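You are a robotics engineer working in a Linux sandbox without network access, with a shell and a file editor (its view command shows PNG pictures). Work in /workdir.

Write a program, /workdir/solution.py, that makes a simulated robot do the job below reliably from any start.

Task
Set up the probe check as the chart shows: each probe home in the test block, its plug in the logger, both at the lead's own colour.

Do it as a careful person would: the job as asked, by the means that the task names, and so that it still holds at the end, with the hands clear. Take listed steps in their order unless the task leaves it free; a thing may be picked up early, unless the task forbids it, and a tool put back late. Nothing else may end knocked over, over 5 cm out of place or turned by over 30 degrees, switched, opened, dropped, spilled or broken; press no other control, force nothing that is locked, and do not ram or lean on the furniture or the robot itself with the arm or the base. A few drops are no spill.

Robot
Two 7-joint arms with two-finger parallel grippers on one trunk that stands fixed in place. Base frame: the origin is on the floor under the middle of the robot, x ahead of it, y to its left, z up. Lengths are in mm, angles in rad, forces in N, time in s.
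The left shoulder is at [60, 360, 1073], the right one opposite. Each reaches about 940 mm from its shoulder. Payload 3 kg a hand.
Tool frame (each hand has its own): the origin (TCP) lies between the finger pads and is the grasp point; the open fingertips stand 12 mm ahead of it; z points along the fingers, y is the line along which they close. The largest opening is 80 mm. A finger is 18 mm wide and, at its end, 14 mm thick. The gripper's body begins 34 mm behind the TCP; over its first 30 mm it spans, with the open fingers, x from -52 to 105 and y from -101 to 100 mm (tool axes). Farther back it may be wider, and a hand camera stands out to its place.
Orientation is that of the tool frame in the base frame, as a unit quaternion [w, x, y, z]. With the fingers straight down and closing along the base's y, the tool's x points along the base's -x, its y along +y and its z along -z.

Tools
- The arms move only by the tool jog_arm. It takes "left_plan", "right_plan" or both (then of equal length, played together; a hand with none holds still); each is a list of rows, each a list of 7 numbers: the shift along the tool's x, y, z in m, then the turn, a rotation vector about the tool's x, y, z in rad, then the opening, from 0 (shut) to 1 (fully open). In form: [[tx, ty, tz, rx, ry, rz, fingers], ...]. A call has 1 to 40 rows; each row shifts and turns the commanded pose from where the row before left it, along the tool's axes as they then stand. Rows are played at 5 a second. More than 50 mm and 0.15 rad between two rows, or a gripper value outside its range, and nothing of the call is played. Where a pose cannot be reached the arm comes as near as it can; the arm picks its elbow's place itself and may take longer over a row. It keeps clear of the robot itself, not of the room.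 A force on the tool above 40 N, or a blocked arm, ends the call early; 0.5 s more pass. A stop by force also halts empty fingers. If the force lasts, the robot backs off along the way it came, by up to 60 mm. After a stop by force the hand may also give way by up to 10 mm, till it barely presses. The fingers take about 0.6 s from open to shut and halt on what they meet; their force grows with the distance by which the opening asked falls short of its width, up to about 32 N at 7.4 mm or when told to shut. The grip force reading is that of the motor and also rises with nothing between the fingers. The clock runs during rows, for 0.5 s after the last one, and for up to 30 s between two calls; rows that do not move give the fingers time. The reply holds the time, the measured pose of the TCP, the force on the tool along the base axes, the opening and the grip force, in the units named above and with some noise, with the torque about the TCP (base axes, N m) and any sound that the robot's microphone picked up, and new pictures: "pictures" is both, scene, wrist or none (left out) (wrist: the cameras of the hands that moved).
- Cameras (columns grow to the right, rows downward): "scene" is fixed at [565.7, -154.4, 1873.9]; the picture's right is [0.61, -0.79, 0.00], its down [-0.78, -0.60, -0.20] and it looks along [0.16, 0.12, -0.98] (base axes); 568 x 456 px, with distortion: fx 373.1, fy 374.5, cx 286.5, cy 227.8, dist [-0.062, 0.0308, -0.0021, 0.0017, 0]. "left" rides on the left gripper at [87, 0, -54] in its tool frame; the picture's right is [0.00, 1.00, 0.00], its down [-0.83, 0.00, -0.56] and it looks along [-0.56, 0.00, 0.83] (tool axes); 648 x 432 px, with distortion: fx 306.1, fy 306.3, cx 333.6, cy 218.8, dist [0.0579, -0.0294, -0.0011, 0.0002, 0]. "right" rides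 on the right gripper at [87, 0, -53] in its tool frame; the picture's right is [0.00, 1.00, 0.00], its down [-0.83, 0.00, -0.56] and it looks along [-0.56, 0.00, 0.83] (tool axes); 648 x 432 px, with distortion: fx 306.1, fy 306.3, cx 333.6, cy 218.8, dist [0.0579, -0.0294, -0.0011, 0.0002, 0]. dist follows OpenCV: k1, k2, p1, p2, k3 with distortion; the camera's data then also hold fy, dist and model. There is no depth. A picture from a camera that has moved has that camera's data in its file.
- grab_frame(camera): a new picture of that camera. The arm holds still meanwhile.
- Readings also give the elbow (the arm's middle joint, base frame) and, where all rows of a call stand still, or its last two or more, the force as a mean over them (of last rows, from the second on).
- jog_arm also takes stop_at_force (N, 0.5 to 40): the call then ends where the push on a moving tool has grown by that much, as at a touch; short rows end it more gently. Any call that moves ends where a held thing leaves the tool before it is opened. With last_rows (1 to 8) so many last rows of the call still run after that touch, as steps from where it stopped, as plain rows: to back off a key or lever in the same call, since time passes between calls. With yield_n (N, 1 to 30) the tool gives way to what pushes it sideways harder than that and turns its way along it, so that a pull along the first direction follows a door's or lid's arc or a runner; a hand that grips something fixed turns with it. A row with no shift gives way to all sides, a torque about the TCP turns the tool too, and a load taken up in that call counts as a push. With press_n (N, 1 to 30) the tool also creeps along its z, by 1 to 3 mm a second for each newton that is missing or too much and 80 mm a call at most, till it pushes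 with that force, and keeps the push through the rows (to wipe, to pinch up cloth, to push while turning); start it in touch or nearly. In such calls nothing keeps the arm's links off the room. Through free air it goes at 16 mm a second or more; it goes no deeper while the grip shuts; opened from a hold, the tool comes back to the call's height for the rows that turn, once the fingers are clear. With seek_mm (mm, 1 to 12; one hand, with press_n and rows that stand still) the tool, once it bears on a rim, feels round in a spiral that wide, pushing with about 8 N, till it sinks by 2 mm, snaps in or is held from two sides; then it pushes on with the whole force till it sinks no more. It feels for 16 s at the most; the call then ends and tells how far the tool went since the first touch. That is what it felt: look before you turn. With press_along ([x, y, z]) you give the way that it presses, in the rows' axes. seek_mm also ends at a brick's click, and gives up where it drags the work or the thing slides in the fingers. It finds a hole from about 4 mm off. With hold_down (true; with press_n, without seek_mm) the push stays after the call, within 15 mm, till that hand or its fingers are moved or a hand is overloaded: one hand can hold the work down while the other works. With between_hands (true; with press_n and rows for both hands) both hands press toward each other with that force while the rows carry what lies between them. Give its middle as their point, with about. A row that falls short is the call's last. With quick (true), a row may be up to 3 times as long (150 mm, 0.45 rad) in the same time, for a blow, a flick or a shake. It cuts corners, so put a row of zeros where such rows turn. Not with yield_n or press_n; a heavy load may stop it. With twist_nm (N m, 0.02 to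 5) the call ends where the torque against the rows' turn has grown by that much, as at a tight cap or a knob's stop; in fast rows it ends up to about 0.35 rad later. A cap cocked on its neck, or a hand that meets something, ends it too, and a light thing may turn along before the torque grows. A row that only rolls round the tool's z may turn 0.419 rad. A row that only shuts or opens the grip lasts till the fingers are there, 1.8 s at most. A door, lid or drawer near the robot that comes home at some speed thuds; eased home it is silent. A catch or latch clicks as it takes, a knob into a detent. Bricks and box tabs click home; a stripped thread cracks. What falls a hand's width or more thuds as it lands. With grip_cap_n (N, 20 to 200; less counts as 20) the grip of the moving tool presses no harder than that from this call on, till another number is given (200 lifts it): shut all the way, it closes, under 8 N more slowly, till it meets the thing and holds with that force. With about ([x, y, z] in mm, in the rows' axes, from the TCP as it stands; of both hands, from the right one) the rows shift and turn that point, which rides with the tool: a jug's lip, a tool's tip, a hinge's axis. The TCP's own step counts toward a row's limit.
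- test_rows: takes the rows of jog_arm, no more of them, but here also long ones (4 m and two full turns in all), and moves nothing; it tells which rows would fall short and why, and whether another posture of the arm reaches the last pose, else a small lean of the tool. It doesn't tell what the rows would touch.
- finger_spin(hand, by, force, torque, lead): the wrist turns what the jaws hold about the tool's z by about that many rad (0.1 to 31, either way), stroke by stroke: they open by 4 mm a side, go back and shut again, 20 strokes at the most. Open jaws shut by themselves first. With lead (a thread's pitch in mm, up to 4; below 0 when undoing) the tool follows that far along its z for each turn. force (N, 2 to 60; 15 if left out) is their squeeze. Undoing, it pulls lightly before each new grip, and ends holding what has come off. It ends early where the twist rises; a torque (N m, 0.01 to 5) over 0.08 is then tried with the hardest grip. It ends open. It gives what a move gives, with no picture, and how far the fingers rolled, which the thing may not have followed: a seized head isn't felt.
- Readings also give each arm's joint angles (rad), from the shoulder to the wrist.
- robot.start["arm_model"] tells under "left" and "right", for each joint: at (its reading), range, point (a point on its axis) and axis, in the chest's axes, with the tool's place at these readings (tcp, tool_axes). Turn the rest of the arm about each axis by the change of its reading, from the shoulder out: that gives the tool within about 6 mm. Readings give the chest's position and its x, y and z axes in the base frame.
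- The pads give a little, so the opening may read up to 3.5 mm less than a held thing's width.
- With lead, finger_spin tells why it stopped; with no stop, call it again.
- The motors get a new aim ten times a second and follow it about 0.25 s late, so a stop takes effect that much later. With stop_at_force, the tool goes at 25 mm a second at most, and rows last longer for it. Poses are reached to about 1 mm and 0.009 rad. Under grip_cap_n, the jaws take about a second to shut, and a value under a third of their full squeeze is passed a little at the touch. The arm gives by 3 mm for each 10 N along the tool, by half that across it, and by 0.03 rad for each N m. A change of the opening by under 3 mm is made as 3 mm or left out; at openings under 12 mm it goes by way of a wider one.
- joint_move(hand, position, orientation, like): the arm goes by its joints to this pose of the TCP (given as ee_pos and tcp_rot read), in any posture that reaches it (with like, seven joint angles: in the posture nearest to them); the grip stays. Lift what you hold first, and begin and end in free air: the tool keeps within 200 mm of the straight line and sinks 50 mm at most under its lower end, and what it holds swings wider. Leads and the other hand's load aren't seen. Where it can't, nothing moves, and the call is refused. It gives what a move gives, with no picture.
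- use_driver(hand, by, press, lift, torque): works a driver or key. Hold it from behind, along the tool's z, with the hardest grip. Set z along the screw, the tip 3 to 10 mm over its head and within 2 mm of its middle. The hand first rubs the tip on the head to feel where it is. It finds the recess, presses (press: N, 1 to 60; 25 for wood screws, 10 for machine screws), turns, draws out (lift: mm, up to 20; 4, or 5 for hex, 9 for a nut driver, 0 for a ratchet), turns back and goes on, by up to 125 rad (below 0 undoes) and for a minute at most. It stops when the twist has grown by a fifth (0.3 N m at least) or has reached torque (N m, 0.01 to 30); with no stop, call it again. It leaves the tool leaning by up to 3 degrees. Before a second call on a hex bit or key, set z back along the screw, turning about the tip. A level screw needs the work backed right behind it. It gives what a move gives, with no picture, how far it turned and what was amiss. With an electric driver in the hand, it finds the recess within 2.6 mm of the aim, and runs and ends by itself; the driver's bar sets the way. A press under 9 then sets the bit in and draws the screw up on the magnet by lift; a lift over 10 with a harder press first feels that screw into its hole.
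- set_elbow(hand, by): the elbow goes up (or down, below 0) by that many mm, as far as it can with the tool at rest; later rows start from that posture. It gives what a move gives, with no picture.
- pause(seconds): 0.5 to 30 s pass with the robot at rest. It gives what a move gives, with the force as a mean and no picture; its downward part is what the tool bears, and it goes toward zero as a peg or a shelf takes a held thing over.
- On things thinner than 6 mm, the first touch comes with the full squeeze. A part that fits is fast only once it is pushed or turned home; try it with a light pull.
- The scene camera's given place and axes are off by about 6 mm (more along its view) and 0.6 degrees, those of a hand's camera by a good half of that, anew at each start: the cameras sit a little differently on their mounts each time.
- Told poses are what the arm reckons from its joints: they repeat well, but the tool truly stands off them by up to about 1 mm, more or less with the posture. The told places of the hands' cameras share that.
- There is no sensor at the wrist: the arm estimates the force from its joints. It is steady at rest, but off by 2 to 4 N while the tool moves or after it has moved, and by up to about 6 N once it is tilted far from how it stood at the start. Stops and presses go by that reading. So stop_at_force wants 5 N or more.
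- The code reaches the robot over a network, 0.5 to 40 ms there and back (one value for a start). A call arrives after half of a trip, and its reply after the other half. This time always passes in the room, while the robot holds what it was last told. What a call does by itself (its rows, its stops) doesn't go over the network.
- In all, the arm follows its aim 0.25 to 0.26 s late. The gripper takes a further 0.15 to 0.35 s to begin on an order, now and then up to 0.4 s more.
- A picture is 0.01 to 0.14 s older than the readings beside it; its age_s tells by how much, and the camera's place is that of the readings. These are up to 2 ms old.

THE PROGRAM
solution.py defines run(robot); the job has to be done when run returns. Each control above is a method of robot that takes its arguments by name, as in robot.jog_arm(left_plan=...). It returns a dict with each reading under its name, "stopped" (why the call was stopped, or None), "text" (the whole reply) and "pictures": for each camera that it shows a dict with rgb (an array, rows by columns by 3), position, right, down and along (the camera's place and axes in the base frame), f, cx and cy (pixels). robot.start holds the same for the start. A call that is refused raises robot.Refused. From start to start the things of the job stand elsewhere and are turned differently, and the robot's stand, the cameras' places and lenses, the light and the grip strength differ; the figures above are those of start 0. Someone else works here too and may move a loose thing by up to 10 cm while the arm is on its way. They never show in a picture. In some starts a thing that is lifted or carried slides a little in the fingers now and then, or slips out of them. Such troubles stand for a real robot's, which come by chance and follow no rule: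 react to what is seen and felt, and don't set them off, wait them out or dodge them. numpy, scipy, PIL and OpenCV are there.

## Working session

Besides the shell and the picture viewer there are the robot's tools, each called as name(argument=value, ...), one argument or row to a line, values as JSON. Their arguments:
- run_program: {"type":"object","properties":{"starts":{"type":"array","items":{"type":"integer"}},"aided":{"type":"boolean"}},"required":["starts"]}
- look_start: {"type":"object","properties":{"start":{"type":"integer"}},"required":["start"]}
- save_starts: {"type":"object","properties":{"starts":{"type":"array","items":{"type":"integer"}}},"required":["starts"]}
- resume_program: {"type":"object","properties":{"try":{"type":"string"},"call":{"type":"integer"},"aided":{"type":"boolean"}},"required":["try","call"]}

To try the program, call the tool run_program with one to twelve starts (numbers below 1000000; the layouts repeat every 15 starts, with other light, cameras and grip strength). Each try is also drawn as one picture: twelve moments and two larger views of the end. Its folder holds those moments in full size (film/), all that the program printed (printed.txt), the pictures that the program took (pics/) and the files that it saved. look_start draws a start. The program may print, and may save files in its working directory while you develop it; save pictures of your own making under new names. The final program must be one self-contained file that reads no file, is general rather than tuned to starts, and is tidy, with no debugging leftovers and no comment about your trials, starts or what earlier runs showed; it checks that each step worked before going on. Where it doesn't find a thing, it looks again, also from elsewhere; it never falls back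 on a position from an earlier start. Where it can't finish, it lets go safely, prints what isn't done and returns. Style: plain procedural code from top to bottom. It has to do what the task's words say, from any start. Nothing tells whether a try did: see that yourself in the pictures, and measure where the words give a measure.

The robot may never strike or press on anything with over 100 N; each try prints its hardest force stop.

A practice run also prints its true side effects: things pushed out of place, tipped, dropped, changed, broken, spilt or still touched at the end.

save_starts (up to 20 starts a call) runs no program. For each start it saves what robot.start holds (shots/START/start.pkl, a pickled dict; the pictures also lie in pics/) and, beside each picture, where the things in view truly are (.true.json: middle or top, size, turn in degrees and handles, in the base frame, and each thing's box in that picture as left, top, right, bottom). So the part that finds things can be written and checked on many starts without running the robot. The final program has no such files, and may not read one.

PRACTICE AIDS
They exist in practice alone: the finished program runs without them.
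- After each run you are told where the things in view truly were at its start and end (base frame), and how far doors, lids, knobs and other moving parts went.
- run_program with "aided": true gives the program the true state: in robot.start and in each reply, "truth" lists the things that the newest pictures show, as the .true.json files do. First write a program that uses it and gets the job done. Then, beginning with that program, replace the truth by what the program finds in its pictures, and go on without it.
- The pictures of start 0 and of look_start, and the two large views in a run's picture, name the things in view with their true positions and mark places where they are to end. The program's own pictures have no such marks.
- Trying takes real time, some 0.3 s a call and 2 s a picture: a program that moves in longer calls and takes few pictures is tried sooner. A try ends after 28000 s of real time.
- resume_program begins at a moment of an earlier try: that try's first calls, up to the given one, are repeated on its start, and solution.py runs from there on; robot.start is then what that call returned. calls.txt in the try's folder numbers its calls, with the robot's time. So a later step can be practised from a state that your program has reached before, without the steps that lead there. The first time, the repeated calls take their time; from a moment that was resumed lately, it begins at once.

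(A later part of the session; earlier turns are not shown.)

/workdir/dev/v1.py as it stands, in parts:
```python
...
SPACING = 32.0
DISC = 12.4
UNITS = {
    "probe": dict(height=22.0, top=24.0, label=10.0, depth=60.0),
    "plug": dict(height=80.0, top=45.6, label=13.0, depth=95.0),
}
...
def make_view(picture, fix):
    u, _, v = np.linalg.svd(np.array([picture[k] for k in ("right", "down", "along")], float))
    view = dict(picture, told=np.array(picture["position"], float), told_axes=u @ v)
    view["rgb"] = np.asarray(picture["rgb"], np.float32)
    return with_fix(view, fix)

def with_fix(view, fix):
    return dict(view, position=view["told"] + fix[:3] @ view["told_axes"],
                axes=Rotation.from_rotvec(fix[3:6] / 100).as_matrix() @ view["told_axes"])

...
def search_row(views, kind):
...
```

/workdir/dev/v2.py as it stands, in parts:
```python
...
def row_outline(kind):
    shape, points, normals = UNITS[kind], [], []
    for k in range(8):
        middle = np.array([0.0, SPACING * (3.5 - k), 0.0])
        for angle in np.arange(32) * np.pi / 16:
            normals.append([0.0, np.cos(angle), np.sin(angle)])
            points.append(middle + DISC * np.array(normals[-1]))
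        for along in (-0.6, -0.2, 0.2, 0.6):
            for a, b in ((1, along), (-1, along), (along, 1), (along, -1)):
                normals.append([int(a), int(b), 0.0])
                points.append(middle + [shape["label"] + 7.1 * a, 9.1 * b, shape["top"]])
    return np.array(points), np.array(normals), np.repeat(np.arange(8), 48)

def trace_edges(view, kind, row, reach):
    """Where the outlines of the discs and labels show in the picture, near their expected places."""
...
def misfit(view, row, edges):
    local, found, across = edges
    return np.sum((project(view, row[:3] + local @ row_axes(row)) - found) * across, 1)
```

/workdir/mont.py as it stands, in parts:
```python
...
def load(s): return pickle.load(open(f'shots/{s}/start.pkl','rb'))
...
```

```bash
cd /workdir && cat >> dev/v2.py <<'E'

def solve(residuals, prior, spread, start, tolerance, rounds=6):
    """Robust Gauss-Newton fit that is held to a prior."""
    x, spread = np.array(start, float), np.asarray(spread, float)
    for _ in range(rounds):
        r = residuals(x)
        jacobian = np.array([(residuals(x + 1e-3 * s) - r) / 1e-3 for s in np.diag(spread)]).T
        weights = 1 / (1 + (r / tolerance) ** 2) / 4
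        normal = (jacobian.T * weights) @ jacobian + np.eye(len(x))
        x -= spread * np.linalg.solve(normal, jacobian.T @ (weights * r) + (x - prior) / spread)
    return x
E
sed -i 's/^DISC = 12.4/DISC = 12.3/' dev/v1.py; sed -i 's/7.1 \* a, 9.1 \* b/7.0 * a, 9.0 * b/' dev/v2.py
cat > dev/t2.py <<'E'
import sys,pickle,time;sys.path.insert(0,'dev')
from v2 import *
np.set_printoptions(precision=2,suppress=True,linewidth=200)
def prep(p):
    v=make_view(p,np.zeros(6)); v['soft']=cv2.GaussianBlur(np.sqrt(v['rgb']),(0,0),0.6); return v
for run in ['003_start0','003_start3']:
  log=pickle.load(open(f'runs/{run}/log.pkl','rb'))
  for h in ['left','right']:
    V=[prep(r['pictures'][h]) for r in log if h in r.get('pictures',{})]
    rows={k:search_row(V[:1],k)[1] for k in UNITS}
    x=np.r_[np.zeros(6),rows['probe'],rows['plug'],np.zeros(4)];x0=x.copy()
    t=time.time()
    for n,reach in [(1,4),(2,4),(3,4),(5,4),(11,4),(11,2),(11,1)]:
        E=[[trace_edges(with_fix(v,x[:6]),k,x[6+4*i:10+4*i],reach) for i,k in enumerate(UNITS)] for v in V[:n]]
        def res(x):
            return np.concatenate([misfit(with_fix(v,x[:6]),x[6+4*i:10+4*i],(e[i][0]+(e[i][0][:,2:]>14)*[x[14+2*i],0,x[15+2*i]],*e[i][1:])) for v,e in zip(V,E) for i in range(2)])
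        x=solve(res,x0,[3,3,4,1,1,1,20,20,1,.1,20,20,1,.1]+[1 if reach<3 else .001]*4,x,reach/4);f=res(x)
        if n>4 and reach!=2: print(run,h,n,reach,x,len(f),np.median(abs(f)).round(2),(abs(f)>1).mean().round(2))
    print(time.time()-t)
    for v in V:
        v=with_fix(v,x[:6]);o=[]
        for i,k in enumerate(UNITS):
            r0=x[6+4*i:10+4*i];r=r0
            for reach in (2,1):
                e=trace_edges(v,k,r,reach);r=solve(lambda r:misfit(v,r,e),r0,[3,3,1,.03],r,reach/3)
            o+=[len(e[0]),(r-r0)*[1,1,1,100],np.median(abs(misfit(v,r,e))).round(2)]
        print('    ',*o)
E
python dev/t2.py 2>&1 | grep -v Warn
```

```text
  return _methods._mean(a, axis=axis, dtype=dtype,
  ret = ret.dtype.type(ret / rcount)
  return v / np.linalg.norm(v, axis=-1, keepdims=True)
003_start0 left 5 4 [ -0.59  -0.98   6.02  -0.14  -0.5    0.05 662.66 -13.58 762.11   0.03 753.15  -5.64 819.95   0.04  -0.     0.    -0.    -0.  ] 2855 0.3 0.06
003_start0 left 11 4 [ -0.34  -0.6    5.51  -0.17  -0.57   0.05 662.73 -13.2  762.62   0.03 753.19  -5.26 820.5    0.04  -0.     0.    -0.    -0.  ] 6517 0.33 0.07
003_start0 left 11 1 [ -0.34  -0.69   5.55  -0.15  -0.56   0.05 662.82 -13.21 762.42   0.03 753.14  -5.29 820.5    0.04  -0.43   0.35   0.14  -0.16] 6484 0.31 0.02
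2.8355205059051514
     380 [-0.03  0.01 -0.07  0.03] 0.22 379 [ 0.06  0.1   0.01 -0.06] 0.17
     383 [-0.17 -0.02 -0.08  0.  ] 0.22 332 [-0.23  0.05 -0.18 -0.03] 0.21
     383 [-0.19 -0.01  0.22  0.03] 0.35 195 [0.13 0.09 0.07 0.08] 0.43
     334 [-0.41 -0.13  0.26  0.12] 0.39 0 [0. 0. 0. 0.] nan
     319 [-0.22  0.11  0.44  0.07] 0.27 123 [-0.22  0.09  0.25  0.42] 0.37
     354 [-0.23 -0.1   0.47 -0.22] 0.33 124 [ 0.1   0.06  0.25 -0.01] 0.29
     357 [-0.1   0.09  0.    0.01] 0.22 178 [-0.12  0.16 -0.16 -0.25] 0.29
     382 [-0.34 -0.02  0.2  -0.02] 0.15 188 [-0.13 -0.05 -0.19  0.03] 0.32
     379 [-0.03  0.03  0.22  0.02] 0.22 327 [-0.04  0.02 -0.1  -0.03] 0.34
     384 [ 0.06 -0.04  0.27  0.04] 0.19 327 [ 0.09  0.02  0.04 -0.04] 0.27
     377 [-0.12 -0.38  0.14  0.09] 0.25 267 [-0.17 -0.32  0.05  0.1 ] 0.23
003_start0 right 5 4 [ -0.23   0.25   0.37   0.13   0.64  -0.45 661.73 -12.17 761.89   0.03 752.1   -4.74 819.89   0.03  -0.    -0.    -0.    -0.  ] 2853 0.28 0.06
003_start0 right 11 4 [ -1.27   0.54   0.24  -0.08   0.23  -0.   661.66 -12.31 761.91   0.03 752.07  -4.27 819.69   0.04  -0.    -0.    -0.    -0.  ] 6574 0.3 0.06
003_start0 right 11 1 [ -1.29   0.4    0.32  -0.01   0.2   -0.   661.77 -12.29 761.81   0.03 752.    -4.22 819.78   0.04  -0.35   0.18   0.08  -0.28] 6595 0.28 0.02
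2.7990283966064453
     380 [-0.09  0.06 -0.28  0.01] 0.27 375 [ 0.08  0.1  -0.27 -0.06] 0.19
     384 [-0.06 -0.08 -0.15 -0.  ] 0.19 329 [ 0.01 -0.05 -0.16 -0.1 ] 0.21
     383 [ 0.   -0.32  0.09  0.02] 0.31 201 [-0.03 -0.25  0.17 -0.09] 0.35
     329 [-0.1   0.08  0.05  0.11] 0.38 52 [-0.04  0.2  -0.11  0.08] 0.41
     304 [-0.01  0.09  0.08  0.  ] 0.22 149 [-0.08  0.16  0.15  0.13] 0.28
     354 [-0.41 -0.07  0.27 -0.11] 0.29 155 [0.07 0.13 0.16 0.07] 0.26
     372 [-0.11  0.14  0.02  0.  ] 0.21 196 [-0.06  0.21 -0.06 -0.36] 0.28
     384 [ 0.04  0.01  0.06 -0.03] 0.16 199 [ 0.25 -0.02 -0.15  0.04] 0.32
     380 [-0.1  -0.05 -0.06  0.06] 0.21 324 [ 0.02 -0.03 -0.34  0.01] 0.31
     384 [ 0.14  0.08 -0.05  0.04] 0.19 327 [ 0.27  0.19 -0.23 -0.05] 0.22
     378 [-0.02 -0.24  0.18  0.04] 0.22 261 [ 0.08 -0.24  0.1   0.06] 0.2
003_start3 left 5 4 [  0.39   2.56   3.97   0.04   0.14  -0.99 669.4   89.61 761.87  -0.03 766.56 106.1  819.67  -0.05  -0.    -0.    -0.    -0.  ] 2636 0.3 0.07
003_start3 left 11 4 [ -0.44   2.75   3.66   0.01  -0.2   -0.58 668.91  89.58 762.11  -0.03 765.97 106.6  819.91  -0.05  -0.    -0.    -0.    -0.  ] 5689 0.29 0.07
003_start3 left 11 1 [ -0.44   2.59   3.69   0.04  -0.21  -0.6  668.91  89.55 761.99  -0.03 765.89 106.6  819.92  -0.05  -0.31   0.2    0.09  -0.19] 5615 0.27 0.03
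2.104482412338257
     378 [ 0.12  0.38 -0.15 -0.04] 0.26 352 [ 0.1   0.19  0.03 -0.14] 0.2
     384 [-0.16 -0.11 -0.1   0.  ] 0.21 301 [-0.22 -0.15 -0.19 -0.03] 0.22
     318 [ 0.03 -0.07  0.05 -0.07] 0.32 170 [-0.12 -0.03 -0.13  0.01] 0.28
     279 [-0.41  0.02  0.18 -0.27] 0.43 13 [-0.09 -0.19 -0.11  0.06] 0.39
     311 [-0.06  0.07  0.14 -0.  ] 0.29 118 [ 0.3  -0.07  0.07 -0.01] 0.36
     234 [ 0.07  0.07  0.08 -0.09] 0.2 80 [-0.11  0.03  0.05  0.14] 0.19
     384 [ 0.    0.06 -0.07 -0.  ] 0.23 240 [ 0.08  0.01 -0.08 -0.03] 0.28
     238 [ 0.06 -0.04  0.14 -0.19] 0.28 71 [-0.3  -0.21 -0.2   0.6 ] 0.25
     259 [-0.08  0.17  0.12  0.05] 0.25 260 [-0.02  0.14 -0.15  0.17] 0.31
     342 [-0.05 -0.05  0.12  0.  ] 0.22 263 [-0.04 -0.18  0.06 -0.07] 0.25
     373 [0.17 0.   0.05 0.1 ] 0.21 255 [-0.05 -0.01  0.05 -0.07] 0.18
003_start3 right 5 4 [  0.04  -0.7    5.06  -0.05  -0.89  -0.21 668.56  89.36 762.56  -0.03 765.52 106.3  820.36  -0.05  -0.    -0.    -0.    -0.  ] 2615 0.28 0.06
003_start3 right 11 4 [  0.41  -0.76   5.07   0.04  -0.82  -0.14 668.81  89.59 762.49  -0.03 765.84 106.62 820.32  -0.05  -0.    -0.    -0.    -0.  ] 5634 0.3 0.07
003_start3 right 11 1 [  0.43  -0.9    5.09   0.07  -0.81  -0.15 668.86  89.56 762.34  -0.03 765.74 106.6  820.36  -0.05  -0.36   0.23   0.19  -0.24] 5577 0.27 0.03
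2.0554513931274414
     378 [ 0.04  0.05 -0.21 -0.06] 0.25 355 [ 0.15 -0.1  -0.13 -0.12] 0.17
     384 [ 0.06 -0.02  0.01  0.04] 0.21 314 [ 0.03 -0.02 -0.04 -0.07] 0.23
     318 [-0.17  0.03  0.15 -0.07] 0.33 167 [-0.17  0.12 -0.11 -0.07] 0.26
     282 [-0.58  0.05  0.32 -0.25] 0.4 0 [0. 0. 0. 0.] nan
     311 [-0.29 -0.01  0.29  0.05] 0.3 96 [ 0.01 -0.18  0.11  0.07] 0.26
     226 [-0.23 -0.25  0.11 -0.06] 0.19 58 [-0.21 -0.13 -0.19  0.04] 0.27
     384 [-0.    0.09 -0.06  0.  ] 0.22 234 [ 0.15  0.07 -0.11 -0.07] 0.3
     236 [ 0.01 -0.11  0.39 -0.12] 0.27 61 [-0.03 -0.18 -0.07  0.49] 0.14
     262 [ 0.02 -0.02  0.02  0.05] 0.3 263 [ 0.18 -0.04 -0.31  0.15] 0.31
     344 [-0.11  0.28  0.16 -0.03] 0.23 267 [ 0.02  0.17  0.01 -0.05] 0.25
     373 [ 0.08  0.05 -0.1   0.03] 0.21 263 [-0.14  0.04 -0.07 -0.19] 0.19
```

```bash
cd /workdir && sed -i 's/top=24.0, label=10.0/top=24.25, label=9.65/; s/top=45.6, label=13.0/top=45.4, label=13.1/' dev/v1.py && cat > dev/m1.py <<'E'
DEG = np.pi / 180
SIDE = {"left": 1, "right": -1}
world = {}

def orientation(angles):
    yaw, pitch, roll = np.moveaxis(np.asarray(angles, float), -1, 0)
    turn = Rotation.from_euler("ZYX", np.stack([yaw, -pitch, roll], -1))
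    return turn.as_matrix() * [-1.0, 1.0, -1.0]

def bearing(hand, position):
    return np.arctan2(position[..., 1] - 360.0 * SIDE[hand], position[..., 0] - 60.0)

def nearest_turn(angle, near):
    return angle + 2 * np.pi * np.round((near - angle) / (2 * np.pi))

def tool_pose(hand):
    reading = world["reading"]
    position = np.array(reading[hand + "_ee_pos"], float)
    w, x, y, z = reading[hand + "_tcp_rot"]
    axes = Rotation.from_quat([x, y, z, w]).as_matrix()
    angles = Rotation.from_matrix(axes * [-1.0, 1.0, -1.0]).as_euler("ZYX") * [1, -1, 1]
    angles[0] = nearest_turn(angles[0], bearing(hand, position) + SIDE[hand] * reading[hand + "_joint angles"][6])
    return position, angles

def path_rows(start, path, grip, step):
    (position, angles), rows = start, []
    axes = orientation(angles)
    for goal, goal_angles in path:
        goal, goal_angles = np.asarray(goal, float), np.asarray(goal_angles, float)
        count = int(max(np.linalg.norm(goal - position) / step, np.linalg.norm(goal_angles - angles) / 0.13)) + 1
        for i in range(1, count + 1):
            after = orientation(angles + (goal_angles - angles) * i / count)
            shift = (goal - position) @ axes / count / 1000
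            rows.append([*map(float, shift), *map(float, Rotation.from_matrix(axes.T @ after).as_rotvec()), grip])
            axes = after
        position, angles = goal, goal_angles
    return rows

def play(hand, rows, look=False, **options):
    for first in range(0, len(rows), 40):
        pictures = "wrist" if look and first + 40 >= len(rows) else "none"
        reading = world["robot"].jog_arm(**{hand + "_plan": rows[first:first + 40]}, pictures=pictures, **options)
        world["reading"], world["grip"][hand] = reading, rows[-1][6]
        if reading["stopped"]:
            break
    return reading

def move(hand, *path, opening=None, step=40.0, settle=0, look=False, **options):
    grip = world["grip"][hand] if opening is None else opening / 80.0
    rows = path_rows(tool_pose(hand), path, grip, step) + [[0.0] * 6 + [grip]] * (3 if look else settle)
    return play(hand, rows, look, **options)
E
cat > dev/collect.py <<'E'
import pickle
def run(robot):
    world.update(robot=robot,reading=robot.start,grip={'left':1.0,'right':1.0})
    log=[]
    def shot(h,tag,*path,**kw):
        r=move(h,*path,look=True,**kw)
        p,a=tool_pose(h)
        if r['stopped'] or np.linalg.norm(p-path[-1][0])>3: print(tag,h,'err',(p-path[-1][0]).round(1),r['stopped'],r['text'][-150:])
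        log.append(dict(tag=tag,hand=h,pic=r['pictures'][h],truth=r.get('truth'),p=p,a=a,opening=r[h+'_opening']));return r
    V=[make_view(robot.start['pictures'][h],np.zeros(6)) for h in SIDE]
    B=max((search_row([v],'probe') for v in V),key=lambda b:b[0])[1]
    park={h:((430,330*s,1010),(0,0,0)) for h,s in SIDE.items()}
    for h,s in SIDE.items():
        o='right' if h=='left' else 'left'
        move(o,park[o])
        for dx,dy,z,yaw,pitch,roll in [(-110,30,990,0,0,0),(-80,30,880,0,8,0),(-50,110,850,-35,10,0),(-60,-20,850,25,5,0),(20,40,920,0,-10,0),(-60,70,890,0,22,-15)]:
            shot(h,'cal',((B[0]+dx,B[1]+s*dy,z),(s*yaw*DEG,pitch*DEG,s*roll*DEG)))
        shot(h,'survey',((720,B[1]+s*260,1000),(0,-15*DEG,0)))
        shot(h,'survey',((650,B[1]+s*250,930),(0,-15*DEG,0)))
        shot(h,'survey',((700,B[1]+s*250,980),(-s*90*DEG,0,0)))
        shot(h,'hover',((590,B[1]+s*200,850),(-s*90*DEG,0,0)),opening=34)
        shot(h,'hover',((700,B[1]+s*230,880),(-s*70*DEG,10*DEG,0)))
        shot(h,'hover',((790,B[1]+s*260,930),(-s*50*DEG,20*DEG,0)))
        move(h,((600,B[1]+s*200,1000),(0,0,0)),opening=80)
    pickle.dump(log,open('log.pkl','wb'))
E
cat dev/v1.py dev/m1.py dev/collect.py > solution.py
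```

```text
(no output)
```

run_program(
  starts=[0,1,2,3,4,5,6,7],
  aided=true,
)

```text
start 0: the program ran to its end; ended at 68 s after 28 calls; force stops 0; side effects: none; picture: runs/009_start0/film.png
truly, at the start (base frame, mm): red lead middle [753.0, 320.0, 743.0]; red probe middle [718.0, 191.0, 747.0], turned -7.0 degrees; red plug middle [759.0, 206.0, 746.0], turned -7.0 degrees; blue lead middle [903.0, -278.0, 743.0]; blue probe middle [884.0, -146.0, 747.0], turned -179.0 degrees; blue plug middle [922.0, -167.0, 746.0], turned 0.0 degrees; green lead middle [545.0, 278.0, 743.0]; green probe middle [570.0, 146.0, 747.0], turned -160.0 degrees; green plug middle [602.0, 180.0, 746.0], turned 20.0 degrees; yellow lead middle [681.0, -386.0, 743.0]; yellow probe middle [644.0, -258.0, 747.0], turned -170.0 degrees; yellow plug middle [685.0, -273.0, 746.0], turned -176.0 degrees; white lead middle [847.0, 341.0, 743.0]; white probe middle [880.0, 212.0, 747.0], turned -157.0 degrees; white plug middle [911.0, 247.0, 746.0], turned 23.0 degrees; brown lead middle [739.0, -379.0, 743.0]
truly, at the end (base frame, mm): red lead middle [753.0, 320.0, 743.0]; red probe middle [718.0, 191.0, 747.0], turned -7.0 degrees; red plug middle [759.0, 206.0, 746.0], turned -7.0 degrees; blue lead middle [903.0, -278.0, 743.0]; blue probe middle [884.0, -146.0, 747.0], turned -179.0 degrees; blue plug middle [922.0, -167.0, 746.0], turned 0.0 degrees; green lead middle [545.0, 278.0, 743.0]; green probe middle [570.0, 146.0, 747.0], turned -160.0 degrees; green plug middle [602.0, 180.0, 746.0], turned 20.0 degrees; yellow lead middle [681.0, -386.0, 743.0]; yellow probe middle [644.0, -258.0, 747.0], turned -170.0 degrees; yellow plug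 middle [685.0, -273.0, 746.0], turned -176.0 degrees; white lead middle [847.0, 341.0, 743.0]; white probe middle [880.0, 212.0, 747.0], turned -157.0 degrees; white plug middle [911.0, 247.0, 746.0], turned 23.0 degrees; brown lead middle [739.0, -379.0, 743.0]

start 1: the program ran to its end; ended at 68 s after 28 calls; force stops 0; side effects: none; picture: runs/009_start1/film.png
truly, at the start (base frame, mm): red lead middle [738.0, 347.0, 743.0]; red probe middle [732.0, 214.0, 747.0], turned 5.0 degrees; red plug middle [768.0, 238.0, 746.0], turned 5.0 degrees; blue lead middle [797.0, -369.0, 743.0]; blue probe middle [830.0, -240.0, 747.0], turned 158.0 degrees; blue plug middle [858.0, -273.0, 746.0], turned -22.0 degrees; green lead middle [562.0, 364.0, 743.0]; green probe middle [567.0, 230.0, 747.0], turned -169.0 degrees; green plug middle [604.0, 259.0, 746.0], turned 11.0 degrees; yellow lead middle [664.0, -366.0, 743.0]; yellow probe middle [640.0, -235.0, 747.0], turned -176.0 degrees; yellow plug middle [679.0, -253.0, 746.0], turned 4.0 degrees; white lead middle [895.0, 375.0, 743.0]; white probe middle [846.0, 252.0, 747.0], turned 165.0 degrees; white plug middle [893.0, 261.0, 746.0], turned -15.0 degrees; brown lead middle [723.0, -389.0, 743.0]
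truly, at the end (base frame, mm): red lead middle [738.0, 347.0, 743.0]; red probe middle [732.0, 214.0, 747.0], turned 5.0 degrees; red plug middle [768.0, 238.0, 746.0], turned 5.0 degrees; blue lead middle [797.0, -369.0, 743.0]; blue probe middle [830.0, -240.0, 747.0], turned 158.0 degrees; blue plug middle [858.0, -273.0, 746.0], turned -22.0 degrees; green lead middle [562.0, 364.0, 743.0]; green probe middle [567.0, 230.0, 747.0], turned -169.0 degrees; green plug middle [604.0, 259.0, 746.0], turned 11.0 degrees; yellow lead middle [664.0, -366.0, 743.0]; yellow probe middle [640.0, -235.0, 747.0], turned -176.0 degrees; yellow plug middle [679.0, -253.0, 746.0], turned 4.0 degrees; white lead middle [895.0, 375.0, 743.0]; white probe middle [846.0, 252.0, 747.0], turned 165.0 degrees; white plug middle [893.0, 261.0, 746.0], turned -15.0 degrees; brown lead middle [723.0, -389.0, 743.0]

start 2: the program ran to its end; ended at 67 s after 28 calls; force stops 0; side effects: none; picture: runs/009_start2/film.png
truly, at the start (base frame, mm): red lead middle [763.0, 364.0, 743.0]; red probe middle [730.0, 234.0, 747.0], turned -6.0 degrees; red plug middle [770.0, 251.0, 746.0], turned -6.0 degrees; blue lead middle [832.0, -366.0, 743.0]; blue probe middle [826.0, -233.0, 747.0], turned 174.0 degrees; blue plug middle [862.0, -257.0, 746.0], turned -6.0 degrees; green lead middle [534.0, 311.0, 743.0]; green probe middle [550.0, 178.0, 747.0], turned -164.0 degrees; green plug middle [583.0, 209.0, 746.0], turned -164.0 degrees; yellow lead middle [630.0, -251.0, 743.0]; yellow probe middle [601.0, -121.0, 747.0], turned -176.0 degrees; yellow plug middle [641.0, -138.0, 746.0], turned 4.0 degrees; white lead middle [877.0, 364.0, 743.0]; white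 probe middle [862.0, 231.0, 747.0], turned -177.0 degrees; white plug middle [903.0, 254.0, 746.0], turned 3.0 degrees; brown lead middle [750.0, -361.0, 743.0]
truly, at the end (base frame, mm): red lead middle [763.0, 364.0, 743.0]; red probe middle [730.0, 234.0, 747.0], turned -6.0 degrees; red plug middle [770.0, 251.0, 746.0], turned -6.0 degrees; blue lead middle [832.0, -366.0, 743.0]; blue probe middle [826.0, -233.0, 747.0], turned 174.0 degrees; blue plug middle [862.0, -257.0, 746.0], turned -6.0 degrees; green lead middle [534.0, 311.0, 743.0]; green probe middle [550.0, 178.0, 747.0], turned -164.0 degrees; green plug middle [583.0, 209.0, 746.0], turned -164.0 degrees; yellow lead middle [630.0, -251.0, 743.0]; yellow probe middle [601.0, -121.0, 747.0], turned -176.0 degrees; yellow plug middle [641.0, -138.0, 746.0], turned 4.0 degrees; white lead middle [877.0, 364.0, 743.0]; white probe middle [862.0, 231.0, 747.0], turned -177.0 degrees; white plug middle [903.0, 254.0, 746.0], turned 3.0 degrees; brown lead middle [750.0, -361.0, 743.0]

start 3: the program ran to its end; ended at 68 s after 28 calls; force stops 0; side effects: none; picture: runs/009_start3/film.png
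truly, at the start (base frame, mm): red lead middle [753.0, 487.0, 743.0]; red probe middle [720.0, 357.0, 747.0], turned -6.0 degrees; red plug middle [761.0, 373.0, 746.0], turned -6.0 degrees; blue lead middle [902.0, -289.0, 743.0]; blue probe middle [840.0, -171.0, 747.0], turned -160.0 degrees; blue plug middle [883.0, -178.0, 746.0], turned 19.0 degrees; green lead middle [564.0, 408.0, 743.0]; green probe middle [560.0, 275.0, 747.0], turned -172.0 degrees; green plug middle [599.0, 300.0, 746.0], turned 7.0 degrees; yellow lead middle [608.0, -260.0, 743.0]; yellow probe middle [650.0, -133.0, 747.0], turned 154.0 degrees; yellow plug middle [676.0, -168.0, 746.0], turned -26.0 degrees; white lead middle [872.0, 484.0, 743.0]; white probe middle [813.0, 365.0, 747.0], turned 160.0 degrees; white plug middle [860.0, 369.0, 746.0], turned -20.0 degrees; brown lead middle [760.0, -302.0, 743.0]
truly, at the end (base frame, mm): red lead middle [753.0, 487.0, 743.0]; red probe middle [720.0, 357.0, 747.0], turned -6.0 degrees; red plug middle [761.0, 373.0, 746.0], turned -6.0 degrees; blue lead middle [902.0, -289.0, 743.0]; blue probe middle [840.0, -171.0, 747.0], turned -160.0 degrees; blue plug middle [883.0, -178.0, 746.0], turned 19.0 degrees; green lead middle [564.0, 408.0, 743.0]; green probe middle [560.0, 275.0, 747.0], turned -172.0 degrees; green plug middle [599.0, 300.0, 746.0], turned 7.0 degrees; yellow lead middle [608.0, -260.0, 743.0]; yellow probe middle [650.0, -133.0, 747.0], turned 154.0 degrees; yellow plug middle [676.0, -168.0, 746.0], turned -26.0 degrees; white lead middle [872.0, 484.0, 743.0]; white probe middle [813.0, 365.0, 747.0], turned 160.0 degrees; white plug middle [860.0, 369.0, 746.0], turned -20.0 degrees; brown lead middle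 [760.0, -302.0, 743.0]

start 4: the program ran to its end; ended at 67 s after 28 calls; force stops 0; side effects: none; picture: runs/009_start4/film.png
truly, at the start (base frame, mm): red lead middle [746.0, 356.0, 743.0]; red probe middle [722.0, 224.0, 747.0], turned -2.0 degrees; red plug middle [762.0, 244.0, 746.0], turned -2.0 degrees; blue lead middle [895.0, -389.0, 743.0]; blue probe middle [869.0, -258.0, 747.0], turned -177.0 degrees; blue plug middle [908.0, -276.0, 746.0], turned 3.0 degrees; green lead middle [592.0, 322.0, 743.0]; green probe middle [567.0, 191.0, 747.0], turned 179.0 degrees; green plug middle [610.0, 210.0, 746.0], turned -1.0 degrees; yellow lead middle [631.0, -406.0, 743.0]; yellow probe middle [664.0, -277.0, 747.0], turned 157.0 degrees; yellow plug middle [692.0, -310.0, 746.0], turned -23.0 degrees; white lead middle [846.0, 361.0, 743.0]; white probe middle [852.0, 227.0, 747.0], turned -168.0 degrees; white plug middle [889.0, 256.0, 746.0], turned 12.0 degrees; brown lead middle [816.0, -320.0, 743.0]
truly, at the end (base frame, mm): red lead middle [746.0, 356.0, 743.0]; red probe middle [722.0, 224.0, 747.0], turned -2.0 degrees; red plug middle [762.0, 244.0, 746.0], turned -2.0 degrees; blue lead middle [895.0, -389.0, 743.0]; blue probe middle [869.0, -258.0, 747.0], turned -177.0 degrees; blue plug middle [908.0, -276.0, 746.0], turned 3.0 degrees; green lead middle [592.0, 322.0, 743.0]; green probe middle [567.0, 191.0, 747.0], turned 179.0 degrees; green plug middle [610.0, 210.0, 746.0], turned -1.0 degrees; yellow lead middle [631.0, -406.0, 743.0]; yellow probe middle [664.0, -277.0, 747.0], turned 157.0 degrees; yellow plug middle [692.0, -310.0, 746.0], turned -23.0 degrees; white lead middle [846.0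, 361.0, 743.0]; white probe middle [852.0, 227.0, 747.0], turned -168.0 degrees; white plug middle [889.0, 256.0, 746.0], turned 12.0 degrees; brown lead middle [816.0, -320.0, 743.0]

start 5: the program ran to its end; ended at 67 s after 28 calls; force stops 0; side effects: none; picture: runs/009_start5/film.png
truly, at the start (base frame, mm): red lead middle [742.0, 376.0, 743.0]; red probe middle [723.0, 244.0, 747.0], turned 0.0 degrees; red plug middle [762.0, 264.0, 746.0], turned 0.0 degrees; blue lead middle [890.0, -356.0, 743.0]; blue probe middle [890.0, -223.0, 747.0], turned 172.0 degrees; blue plug middle [925.0, -249.0, 746.0], turned -8.0 degrees; green lead middle [558.0, 340.0, 743.0]; green probe middle [547.0, 207.0, 747.0], turned -176.0 degrees; green plug middle [587.0, 230.0, 746.0], turned 4.0 degrees; yellow lead middle [669.0, -357.0, 743.0]; yellow probe middle [650.0, -225.0, 747.0], turned -180.0 degrees; yellow plug middle [688.0, -245.0, 746.0], turned 0.0 degrees; white lead middle [827.0, 351.0, 743.0]; white probe middle [819.0, 218.0, 747.0], turned -174.0 degrees; white plug middle [859.0, 243.0, 746.0], turned 6.0 degrees; brown lead middle [730.0, -377.0, 743.0]
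truly, at the end (base frame, mm): red lead middle [742.0, 376.0, 743.0]; red probe middle [723.0, 244.0, 747.0], turned 0.0 degrees; red plug middle [762.0, 264.0, 746.0], turned 0.0 degrees; blue lead middle [890.0, -356.0, 743.0]; blue probe middle [890.0, -223.0, 747.0], turned 172.0 degrees; blue plug middle [925.0, -249.0, 746.0], turned -8.0 degrees; green lead middle [558.0, 340.0, 743.0]; green probe middle [547.0, 207.0, 747.0], turned -176.0 degrees; green plug middle [587.0, 230.0, 746.0], turned 4.0 degrees; yellow lead middle [669.0, -357.0, 743.0]; yellow probe middle [650.0, -225.0, 747.0], turned -180.0 degrees; yellow plug middle [688.0, -245.0, 746.0], turned 0.0 degrees; white lead middle [827.0, 351.0, 743.0]; white probe middle [819.0, 218.0, 747.0], turned -174.0 degrees; white plug middle [859.0, 243.0, 746.0], turned 6.0 degrees; brown lead middle [730.0, -377.0, 743.0]

start 6: the program ran to its end; ended at 68 s after 28 calls; force stops 0; side effects: none; picture: runs/009_start6/film.png
truly, at the start (base frame, mm): red lead middle [738.0, 326.0, 743.0]; red probe middle [722.0, 194.0, 747.0], turned 0.0 degrees; red plug middle [760.0, 215.0, 746.0], turned -180.0 degrees; blue lead middle [808.0, -398.0, 743.0]; blue probe middle [818.0, -265.0, 747.0], turned 169.0 degrees; blue plug middle [853.0, -294.0, 746.0], turned 167.0 degrees; green lead middle [593.0, 251.0, 743.0]; green probe middle [564.0, 121.0, 747.0], turned 177.0 degrees; green plug middle [607.0, 139.0, 746.0], turned -3.0 degrees; yellow lead middle [652.0, -420.0, 743.0]; yellow probe middle [650.0, -287.0, 747.0], turned 173.0 degrees; yellow plug middle [686.0, -312.0, 746.0], turned -7.0 degrees; white lead middle [800.0, 344.0, 743.0]; white probe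 middle [807.0, 209.0, 747.0], turned -166.0 degrees; white plug middle [843.0, 239.0, 746.0], turned 14.0 degrees; brown lead middle [761.0, -403.0, 743.0]
truly, at the end (base frame, mm): red lead middle [738.0, 326.0, 743.0]; red probe middle [722.0, 194.0, 747.0], turned 0.0 degrees; red plug middle [760.0, 215.0, 746.0], turned -180.0 degrees; blue lead middle [808.0, -398.0, 743.0]; blue probe middle [818.0, -265.0, 747.0], turned 169.0 degrees; blue plug middle [853.0, -294.0, 746.0], turned 167.0 degrees; green lead middle [593.0, 251.0, 743.0]; green probe middle [564.0, 121.0, 747.0], turned 177.0 degrees; green plug middle [607.0, 139.0, 746.0], turned -3.0 degrees; yellow lead middle [652.0, -420.0, 743.0]; yellow probe middle [650.0, -287.0, 747.0], turned 173.0 degrees; yellow plug middle [686.0, -312.0, 746.0], turned -7.0 degrees; white lead middle [800.0, 344.0, 743.0]; white probe middle [807.0, 209.0, 747.0], turned -166.0 degrees; white plug middle [843.0, 239.0, 746.0], turned 14.0 degrees; brown lead middle [761.0, -403.0, 743.0]

start 7: the program ran to its end; ended at 67 s after 28 calls; force stops 0; side effects: none; picture: runs/009_start7/film.png
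truly, at the start (base frame, mm): red lead middle [731.0, 441.0, 743.0]; red probe middle [726.0, 307.0, 747.0], turned 6.0 degrees; red plug middle [762.0, 332.0, 746.0], turned 6.0 degrees; blue lead middle [818.0, -259.0, 743.0]; blue probe middle [865.0, -134.0, 747.0], turned 151.0 degrees; blue plug middle [888.0, -170.0, 746.0], turned -29.0 degrees; green lead middle [594.0, 431.0, 743.0]; green probe middle [563.0, 301.0, 747.0], turned 176.0 degrees; green plug middle [607.0, 318.0, 746.0], turned -4.0 degrees; yellow lead middle [627.0, -115.0, 743.0]; yellow probe middle [565.0, 3.0, 747.0], turned -166.0 degrees; yellow plug middle [606.0, -7.0, 746.0], turned 14.0 degrees; white lead middle [874.0, 488.0, 743.0]; white probe middle [839.0, 359.0, 747.0], turned 174.0 degrees; white plug middle [883.0, 374.0, 746.0], turned -6.0 degrees; brown lead middle [706.0, -248.0, 744.0]
truly, at the end (base frame, mm): red lead middle [731.0, 441.0, 743.0]; red probe middle [726.0, 307.0, 747.0], turned 6.0 degrees; red plug middle [762.0, 332.0, 746.0], turned 6.0 degrees; blue lead middle [818.0, -259.0, 743.0]; blue probe middle [865.0, -134.0, 747.0], turned 151.0 degrees; blue plug middle [888.0, -170.0, 746.0], turned -29.0 degrees; green lead middle [594.0, 431.0, 743.0]; green probe middle [563.0, 301.0, 747.0], turned 176.0 degrees; green plug middle [607.0, 318.0, 746.0], turned -4.0 degrees; yellow lead middle [627.0, -115.0, 743.0]; yellow probe middle [565.0, 3.0, 747.0], turned -166.0 degrees; yellow plug middle [606.0, -7.0, 746.0], turned 14.0 degrees; white lead middle [874.0, 488.0, 743.0]; white probe middle [839.0, 359.0, 747.0], turned 174.0 degrees; white plug middle [883.0, 374.0, 746.0], turned -6.0 degrees; brown lead middle [706.0, -248.0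, 744.0]
```

run_program(
  starts=[8,9,10,11,12,13,14],
  aided=true,
)

```text
start 8: the program ran to its end; ended at 66 s after 28 calls; force stops 0; side effects: none; picture: runs/010_start8/film.png
truly, at the start (base frame, mm): red lead middle [744.0, 351.0, 743.0]; red probe middle [719.0, 220.0, 747.0], turned -2.0 degrees; red plug middle [758.0, 239.0, 746.0], turned -3.0 degrees; blue lead middle [844.0, -341.0, 743.0]; blue probe middle [843.0, -208.0, 747.0], turned 172.0 degrees; blue plug middle [878.0, -233.0, 746.0], turned -8.0 degrees; green lead middle [616.0, 230.0, 743.0]; green probe middle [573.0, 120.0, 747.0], turned 148.0 degrees; green plug middle [619.0, 115.0, 746.0], turned -32.0 degrees; yellow lead middle [642.0, -316.0, 743.0]; yellow probe middle [640.0, -182.0, 747.0], turned 173.0 degrees; yellow plug middle [675.0, -207.0, 746.0], turned -7.0 degrees; white lead middle [818.0, 362.0, 743.0]; white probe middle [855.0, 234.0, 747.0], turned -155.0 degrees; white plug middle [885.0, 270.0, 746.0], turned 25.0 degrees; brown lead middle [712.0, -388.0, 743.0]
truly, at the end (base frame, mm): red lead middle [744.0, 351.0, 743.0]; red probe middle [719.0, 220.0, 747.0], turned -2.0 degrees; red plug middle [758.0, 239.0, 746.0], turned -3.0 degrees; blue lead middle [844.0, -341.0, 743.0]; blue probe middle [843.0, -208.0, 747.0], turned 172.0 degrees; blue plug middle [878.0, -233.0, 746.0], turned -8.0 degrees; green lead middle [616.0, 230.0, 743.0]; green probe middle [573.0, 120.0, 747.0], turned 148.0 degrees; green plug middle [619.0, 115.0, 746.0], turned -32.0 degrees; yellow lead middle [642.0, -316.0, 743.0]; yellow probe middle [640.0, -182.0, 747.0], turned 173.0 degrees; yellow plug middle [675.0,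 -207.0, 746.0], turned -7.0 degrees; white lead middle [818.0, 362.0, 743.0]; white probe middle [855.0, 234.0, 747.0], turned -155.0 degrees; white plug middle [885.0, 270.0, 746.0], turned 25.0 degrees; brown lead middle [712.0, -388.0, 743.0]

start 9: the program ran to its end; ended at 67 s after 28 calls; force stops 0; side effects: none; picture: runs/010_start9/film.png
truly, at the start (base frame, mm): red lead middle [753.0, 358.0, 743.0]; red probe middle [727.0, 227.0, 747.0], turned -2.0 degrees; red plug middle [765.0, 245.0, 746.0], turned -178.0 degrees; blue lead middle [901.0, -375.0, 743.0]; blue probe middle [859.0, -248.0, 747.0], turned -170.0 degrees; blue plug middle [900.0, -262.0, 746.0], turned 10.0 degrees; green lead middle [571.0, 303.0, 743.0]; green probe middle [553.0, 171.0, 747.0], turned -179.0 degrees; green plug middle [595.0, 192.0, 746.0], turned 1.0 degrees; yellow lead middle [673.0, -354.0, 743.0]; yellow probe middle [650.0, -223.0, 747.0], turned -178.0 degrees; yellow plug middle [689.0, -242.0, 746.0], turned 2.0 degrees; white lead middle [780.0, 359.0, 745.0]; white probe middle [837.0, 229.0, 747.0], turned 27.0 degrees; white plug middle [847.0, 284.0, 746.0], turned 21.0 degrees; brown lead middle [746.0, -368.0, 743.0]
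truly, at the end (base frame, mm): red lead middle [753.0, 358.0, 743.0]; red probe middle [727.0, 227.0, 747.0], turned -2.0 degrees; red plug middle [765.0, 245.0, 746.0], turned -178.0 degrees; blue lead middle [901.0, -375.0, 743.0]; blue probe middle [859.0, -248.0, 747.0], turned -170.0 degrees; blue plug middle [900.0, -262.0, 746.0], turned 10.0 degrees; green lead middle [571.0, 303.0, 743.0]; green probe middle [553.0, 171.0, 747.0], turned -179.0 degrees; green plug middle [595.0, 192.0, 746.0], turned 1.0 degrees; yellow lead middle [673.0, -354.0, 743.0]; yellow probe middle [650.0, -223.0, 747.0], turned -178.0 degrees; yellow plug middle [689.0, -242.0, 746.0], turned 2.0 degrees; white lead middle [780.0, 359.0, 745.0]; white probe middle [837.0, 229.0, 747.0], turned 27.0 degrees; white plug middle [847.0, 284.0, 746.0], turned 21.0 degrees; brown lead middle [746.0, -368.0, 743.0]

start 10: the program ran to its end; ended at 67 s after 28 calls; force stops 0; side effects: none; picture: runs/010_start10/film.png
truly, at the start (base frame, mm): red lead middle [755.0, 314.0, 744.0]; red probe middle [719.0, 185.0, 747.0], turned 170.0 degrees; red plug middle [758.0, 202.0, 746.0], turned 179.0 degrees; blue lead middle [887.0, -389.0, 743.0]; blue probe middle [883.0, -256.0, 747.0], turned 174.0 degrees; blue plug middle [919.0, -280.0, 746.0], turned -6.0 degrees; green lead middle [571.0, 260.0, 743.0]; green probe middle [542.0, 130.0, 747.0], turned 176.0 degrees; green plug middle [585.0, 147.0, 746.0], turned -4.0 degrees; yellow lead middle [651.0, -363.0, 743.0]; yellow probe middle [637.0, -230.0, 747.0], turned 178.0 degrees; yellow plug middle [674.0, -252.0, 746.0], turned -2.0 degrees; white lead middle [794.0, 298.0, 743.0]; white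 probe middle [819.0, 165.0, 747.0], turned -160.0 degrees; white plug middle [850.0, 203.0, 746.0], turned 14.0 degrees; brown lead middle [771.0, -441.0, 743.0]
truly, at the end (base frame, mm): red lead middle [755.0, 314.0, 744.0]; red probe middle [719.0, 185.0, 747.0], turned 170.0 degrees; red plug middle [758.0, 202.0, 746.0], turned 179.0 degrees; blue lead middle [887.0, -389.0, 743.0]; blue probe middle [883.0, -256.0, 747.0], turned 174.0 degrees; blue plug middle [919.0, -280.0, 746.0], turned -6.0 degrees; green lead middle [571.0, 260.0, 743.0]; green probe middle [542.0, 130.0, 747.0], turned 176.0 degrees; green plug middle [585.0, 147.0, 746.0], turned -4.0 degrees; yellow lead middle [651.0, -363.0, 743.0]; yellow probe middle [637.0, -230.0, 747.0], turned 178.0 degrees; yellow plug middle [674.0, -252.0, 746.0], turned -2.0 degrees; white lead middle [794.0, 298.0, 743.0]; white probe middle [819.0, 165.0, 747.0], turned -160.0 degrees; white plug middle [850.0, 203.0, 746.0], turned 14.0 degrees; brown lead middle [771.0, -441.0, 743.0]

start 11: the program ran to its end; ended at 67 s after 28 calls; force stops 0; side effects: none; picture: runs/010_start11/film.png
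truly, at the start (base frame, mm): red lead middle [746.0, 342.0, 743.0]; red probe middle [722.0, 211.0, 747.0], turned -2.0 degrees; red plug middle [761.0, 230.0, 746.0], turned -3.0 degrees; blue lead middle [837.0, -395.0, 743.0]; blue probe middle [813.0, -264.0, 747.0], turned -177.0 degrees; blue plug middle [852.0, -283.0, 746.0], turned 3.0 degrees; green lead middle [590.0, 240.0, 743.0]; green probe middle [568.0, 109.0, 747.0], turned 177.0 degrees; green plug middle [612.0, 127.0, 746.0], turned -3.0 degrees; yellow lead middle [612.0, -243.0, 743.0]; yellow probe middle [606.0, -108.0, 747.0], turned 162.0 degrees; yellow plug middle [636.0, -140.0, 746.0], turned -18.0 degrees; white lead middle [821.0, 379.0, 743.0]; white probe middle [796.0, 248.0, 747.0], turned 178.0 degrees; white plug middle [839.0, 267.0, 746.0], turned -2.0 degrees; brown lead middle [756.0, -369.0, 743.0]
truly, at the end (base frame, mm): red lead middle [746.0, 342.0, 743.0]; red probe middle [722.0, 211.0, 747.0], turned -2.0 degrees; red plug middle [761.0, 230.0, 746.0], turned -3.0 degrees; blue lead middle [837.0, -395.0, 743.0]; blue probe middle [813.0, -264.0, 747.0], turned -177.0 degrees; blue plug middle [852.0, -283.0, 746.0], turned 3.0 degrees; green lead middle [590.0, 240.0, 743.0]; green probe middle [568.0, 109.0, 747.0], turned 177.0 degrees; green plug middle [612.0, 127.0, 746.0], turned -3.0 degrees; yellow lead middle [612.0, -243.0, 743.0]; yellow probe middle [606.0, -108.0, 747.0], turned 162.0 degrees; yellow plug middle [636.0, -140.0, 746.0], turned -18.0 degrees; white lead middle [821.0, 379.0, 743.0]; white probe middle [796.0, 248.0, 747.0], turned 178.0 degrees; white plug middle [839.0, 267.0, 746.0], turned -2.0 degrees; brown lead middle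 [756.0, -369.0, 743.0]

start 12: the program ran to its end; ended at 67 s after 28 calls; force stops 0; side effects: none; picture: runs/010_start12/film.png
truly, at the start (base frame, mm): red lead middle [706.0, 295.0, 743.0]; red probe middle [729.0, 163.0, 747.0], turned 16.0 degrees; red plug middle [759.0, 195.0, 746.0], turned 18.0 degrees; blue lead middle [829.0, -405.0, 743.0]; blue probe middle [888.0, -286.0, 747.0], turned 147.0 degrees; blue plug middle [908.0, -324.0, 746.0], turned -35.0 degrees; green lead middle [552.0, 360.0, 743.0]; green probe middle [585.0, 231.0, 747.0], turned -157.0 degrees; green plug middle [615.0, 266.0, 746.0], turned 23.0 degrees; yellow lead middle [640.0, -409.0, 743.0]; yellow probe middle [653.0, -276.0, 747.0], turned 166.0 degrees; yellow plug middle [686.0, -305.0, 746.0], turned -14.0 degrees; white lead middle [832.0, 328.0, 743.0]; white probe middle [844.0, 195.0, 747.0], turned -166.0 degrees; white plug middle [880.0, 225.0, 746.0], turned 14.0 degrees; brown lead middle [750.0, -460.0, 743.0]
truly, at the end (base frame, mm): red lead middle [706.0, 295.0, 743.0]; red probe middle [729.0, 163.0, 747.0], turned 16.0 degrees; red plug middle [759.0, 195.0, 746.0], turned 18.0 degrees; blue lead middle [829.0, -405.0, 743.0]; blue probe middle [888.0, -286.0, 747.0], turned 147.0 degrees; blue plug middle [908.0, -324.0, 746.0], turned -35.0 degrees; green lead middle [552.0, 360.0, 743.0]; green probe middle [585.0, 231.0, 747.0], turned -157.0 degrees; green plug middle [615.0, 266.0, 746.0], turned 23.0 degrees; yellow lead middle [640.0, -409.0, 743.0]; yellow probe middle [653.0, -276.0, 747.0], turned 166.0 degrees; yellow plug middle [686.0, -305.0, 746.0], turned -14.0 degrees; white lead middle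 [832.0, 328.0, 743.0]; white probe middle [844.0, 195.0, 747.0], turned -166.0 degrees; white plug middle [880.0, 225.0, 746.0], turned 14.0 degrees; brown lead middle [750.0, -460.0, 743.0]

start 13: the program ran to its end; ended at 67 s after 28 calls; force stops 0; side effects: none; picture: runs/010_start13/film.png
truly, at the start (base frame, mm): red lead middle [765.0, 269.0, 743.0]; red probe middle [727.0, 142.0, 747.0], turned -9.0 degrees; red plug middle [768.0, 156.0, 746.0], turned -9.0 degrees; blue lead middle [832.0, -492.0, 743.0]; blue probe middle [821.0, -360.0, 747.0], turned 177.0 degrees; blue plug middle [858.0, -382.0, 746.0], turned -3.0 degrees; green lead middle [573.0, 137.0, 743.0]; green probe middle [572.0, 3.0, 747.0], turned -171.0 degrees; green plug middle [610.0, 30.0, 746.0], turned 9.0 degrees; yellow lead middle [643.0, -507.0, 743.0]; yellow probe middle [645.0, -373.0, 747.0], turned 171.0 degrees; yellow plug middle [679.0, -400.0, 746.0], turned -9.0 degrees; white lead middle [840.0, 290.0, 743.0]; white probe middle [813.0, 160.0, 747.0], turned 177.0 degrees; white plug middle [856.0, 178.0, 746.0], turned -3.0 degrees; brown lead middle [721.0, -462.0, 743.0]
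truly, at the end (base frame, mm): red lead middle [765.0, 269.0, 743.0]; red probe middle [727.0, 142.0, 747.0], turned -9.0 degrees; red plug middle [768.0, 156.0, 746.0], turned -9.0 degrees; blue lead middle [832.0, -492.0, 743.0]; blue probe middle [821.0, -360.0, 747.0], turned 177.0 degrees; blue plug middle [858.0, -382.0, 746.0], turned -3.0 degrees; green lead middle [573.0, 137.0, 743.0]; green probe middle [572.0, 3.0, 747.0], turned -171.0 degrees; green plug middle [610.0, 30.0, 746.0], turned 9.0 degrees; yellow lead middle [643.0, -507.0, 743.0]; yellow probe middle [645.0, -373.0, 747.0], turned 171.0 degrees; yellow plug middle [679.0, -400.0, 746.0], turned -9.0 degrees; white lead middle [840.0, 290.0, 743.0]; white probe middle [813.0, 160.0, 747.0], turned 177.0 degrees; white plug middle [856.0, 178.0, 746.0], turned -3.0 degrees; brown lead middle [721.0, -462.0, 743.0]

start 14: the program ran to its end; ended at 66 s after 28 calls; force stops 0; side effects: none; picture: runs/010_start14/film.png
truly, at the start (base frame, mm): red lead middle [745.0, 396.0, 743.0]; red probe middle [718.0, 265.0, 747.0], turned -3.0 degrees; red plug middle [758.0, 283.0, 746.0], turned -3.0 degrees; blue lead middle [880.0, -293.0, 743.0]; blue probe middle [865.0, -161.0, 747.0], turned 178.0 degrees; blue plug middle [903.0, -182.0, 746.0], turned -2.0 degrees; green lead middle [576.0, 434.0, 743.0]; green probe middle [542.0, 305.0, 747.0], turned 174.0 degrees; green plug middle [586.0, 321.0, 746.0], turned -6.0 degrees; yellow lead middle [637.0, -354.0, 743.0]; yellow probe middle [649.0, -220.0, 747.0], turned 167.0 degrees; yellow plug middle [680.0, -251.0, 746.0], turned -16.0 degrees; white lead middle [858.0, 401.0, 743.0]; white probe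 middle [840.0, 269.0, 747.0], turned -178.0 degrees; white plug middle [882.0, 290.0, 746.0], turned 1.0 degrees; brown lead middle [735.0, -323.0, 743.0]
truly, at the end (base frame, mm): red lead middle [745.0, 396.0, 743.0]; red probe middle [718.0, 265.0, 747.0], turned -3.0 degrees; red plug middle [758.0, 283.0, 746.0], turned -3.0 degrees; blue lead middle [880.0, -293.0, 743.0]; blue probe middle [865.0, -161.0, 747.0], turned 178.0 degrees; blue plug middle [903.0, -182.0, 746.0], turned -2.0 degrees; green lead middle [576.0, 434.0, 743.0]; green probe middle [542.0, 305.0, 747.0], turned 174.0 degrees; green plug middle [586.0, 321.0, 746.0], turned -6.0 degrees; yellow lead middle [637.0, -354.0, 743.0]; yellow probe middle [649.0, -220.0, 747.0], turned 167.0 degrees; yellow plug middle [680.0, -251.0, 746.0], turned -16.0 degrees; white lead middle [858.0, 401.0, 743.0]; white probe middle [840.0, 269.0, 747.0], turned -178.0 degrees; white plug middle [882.0, 290.0, 746.0], turned 1.0 degrees; brown lead middle [735.0, -323.0, 743.0]
```

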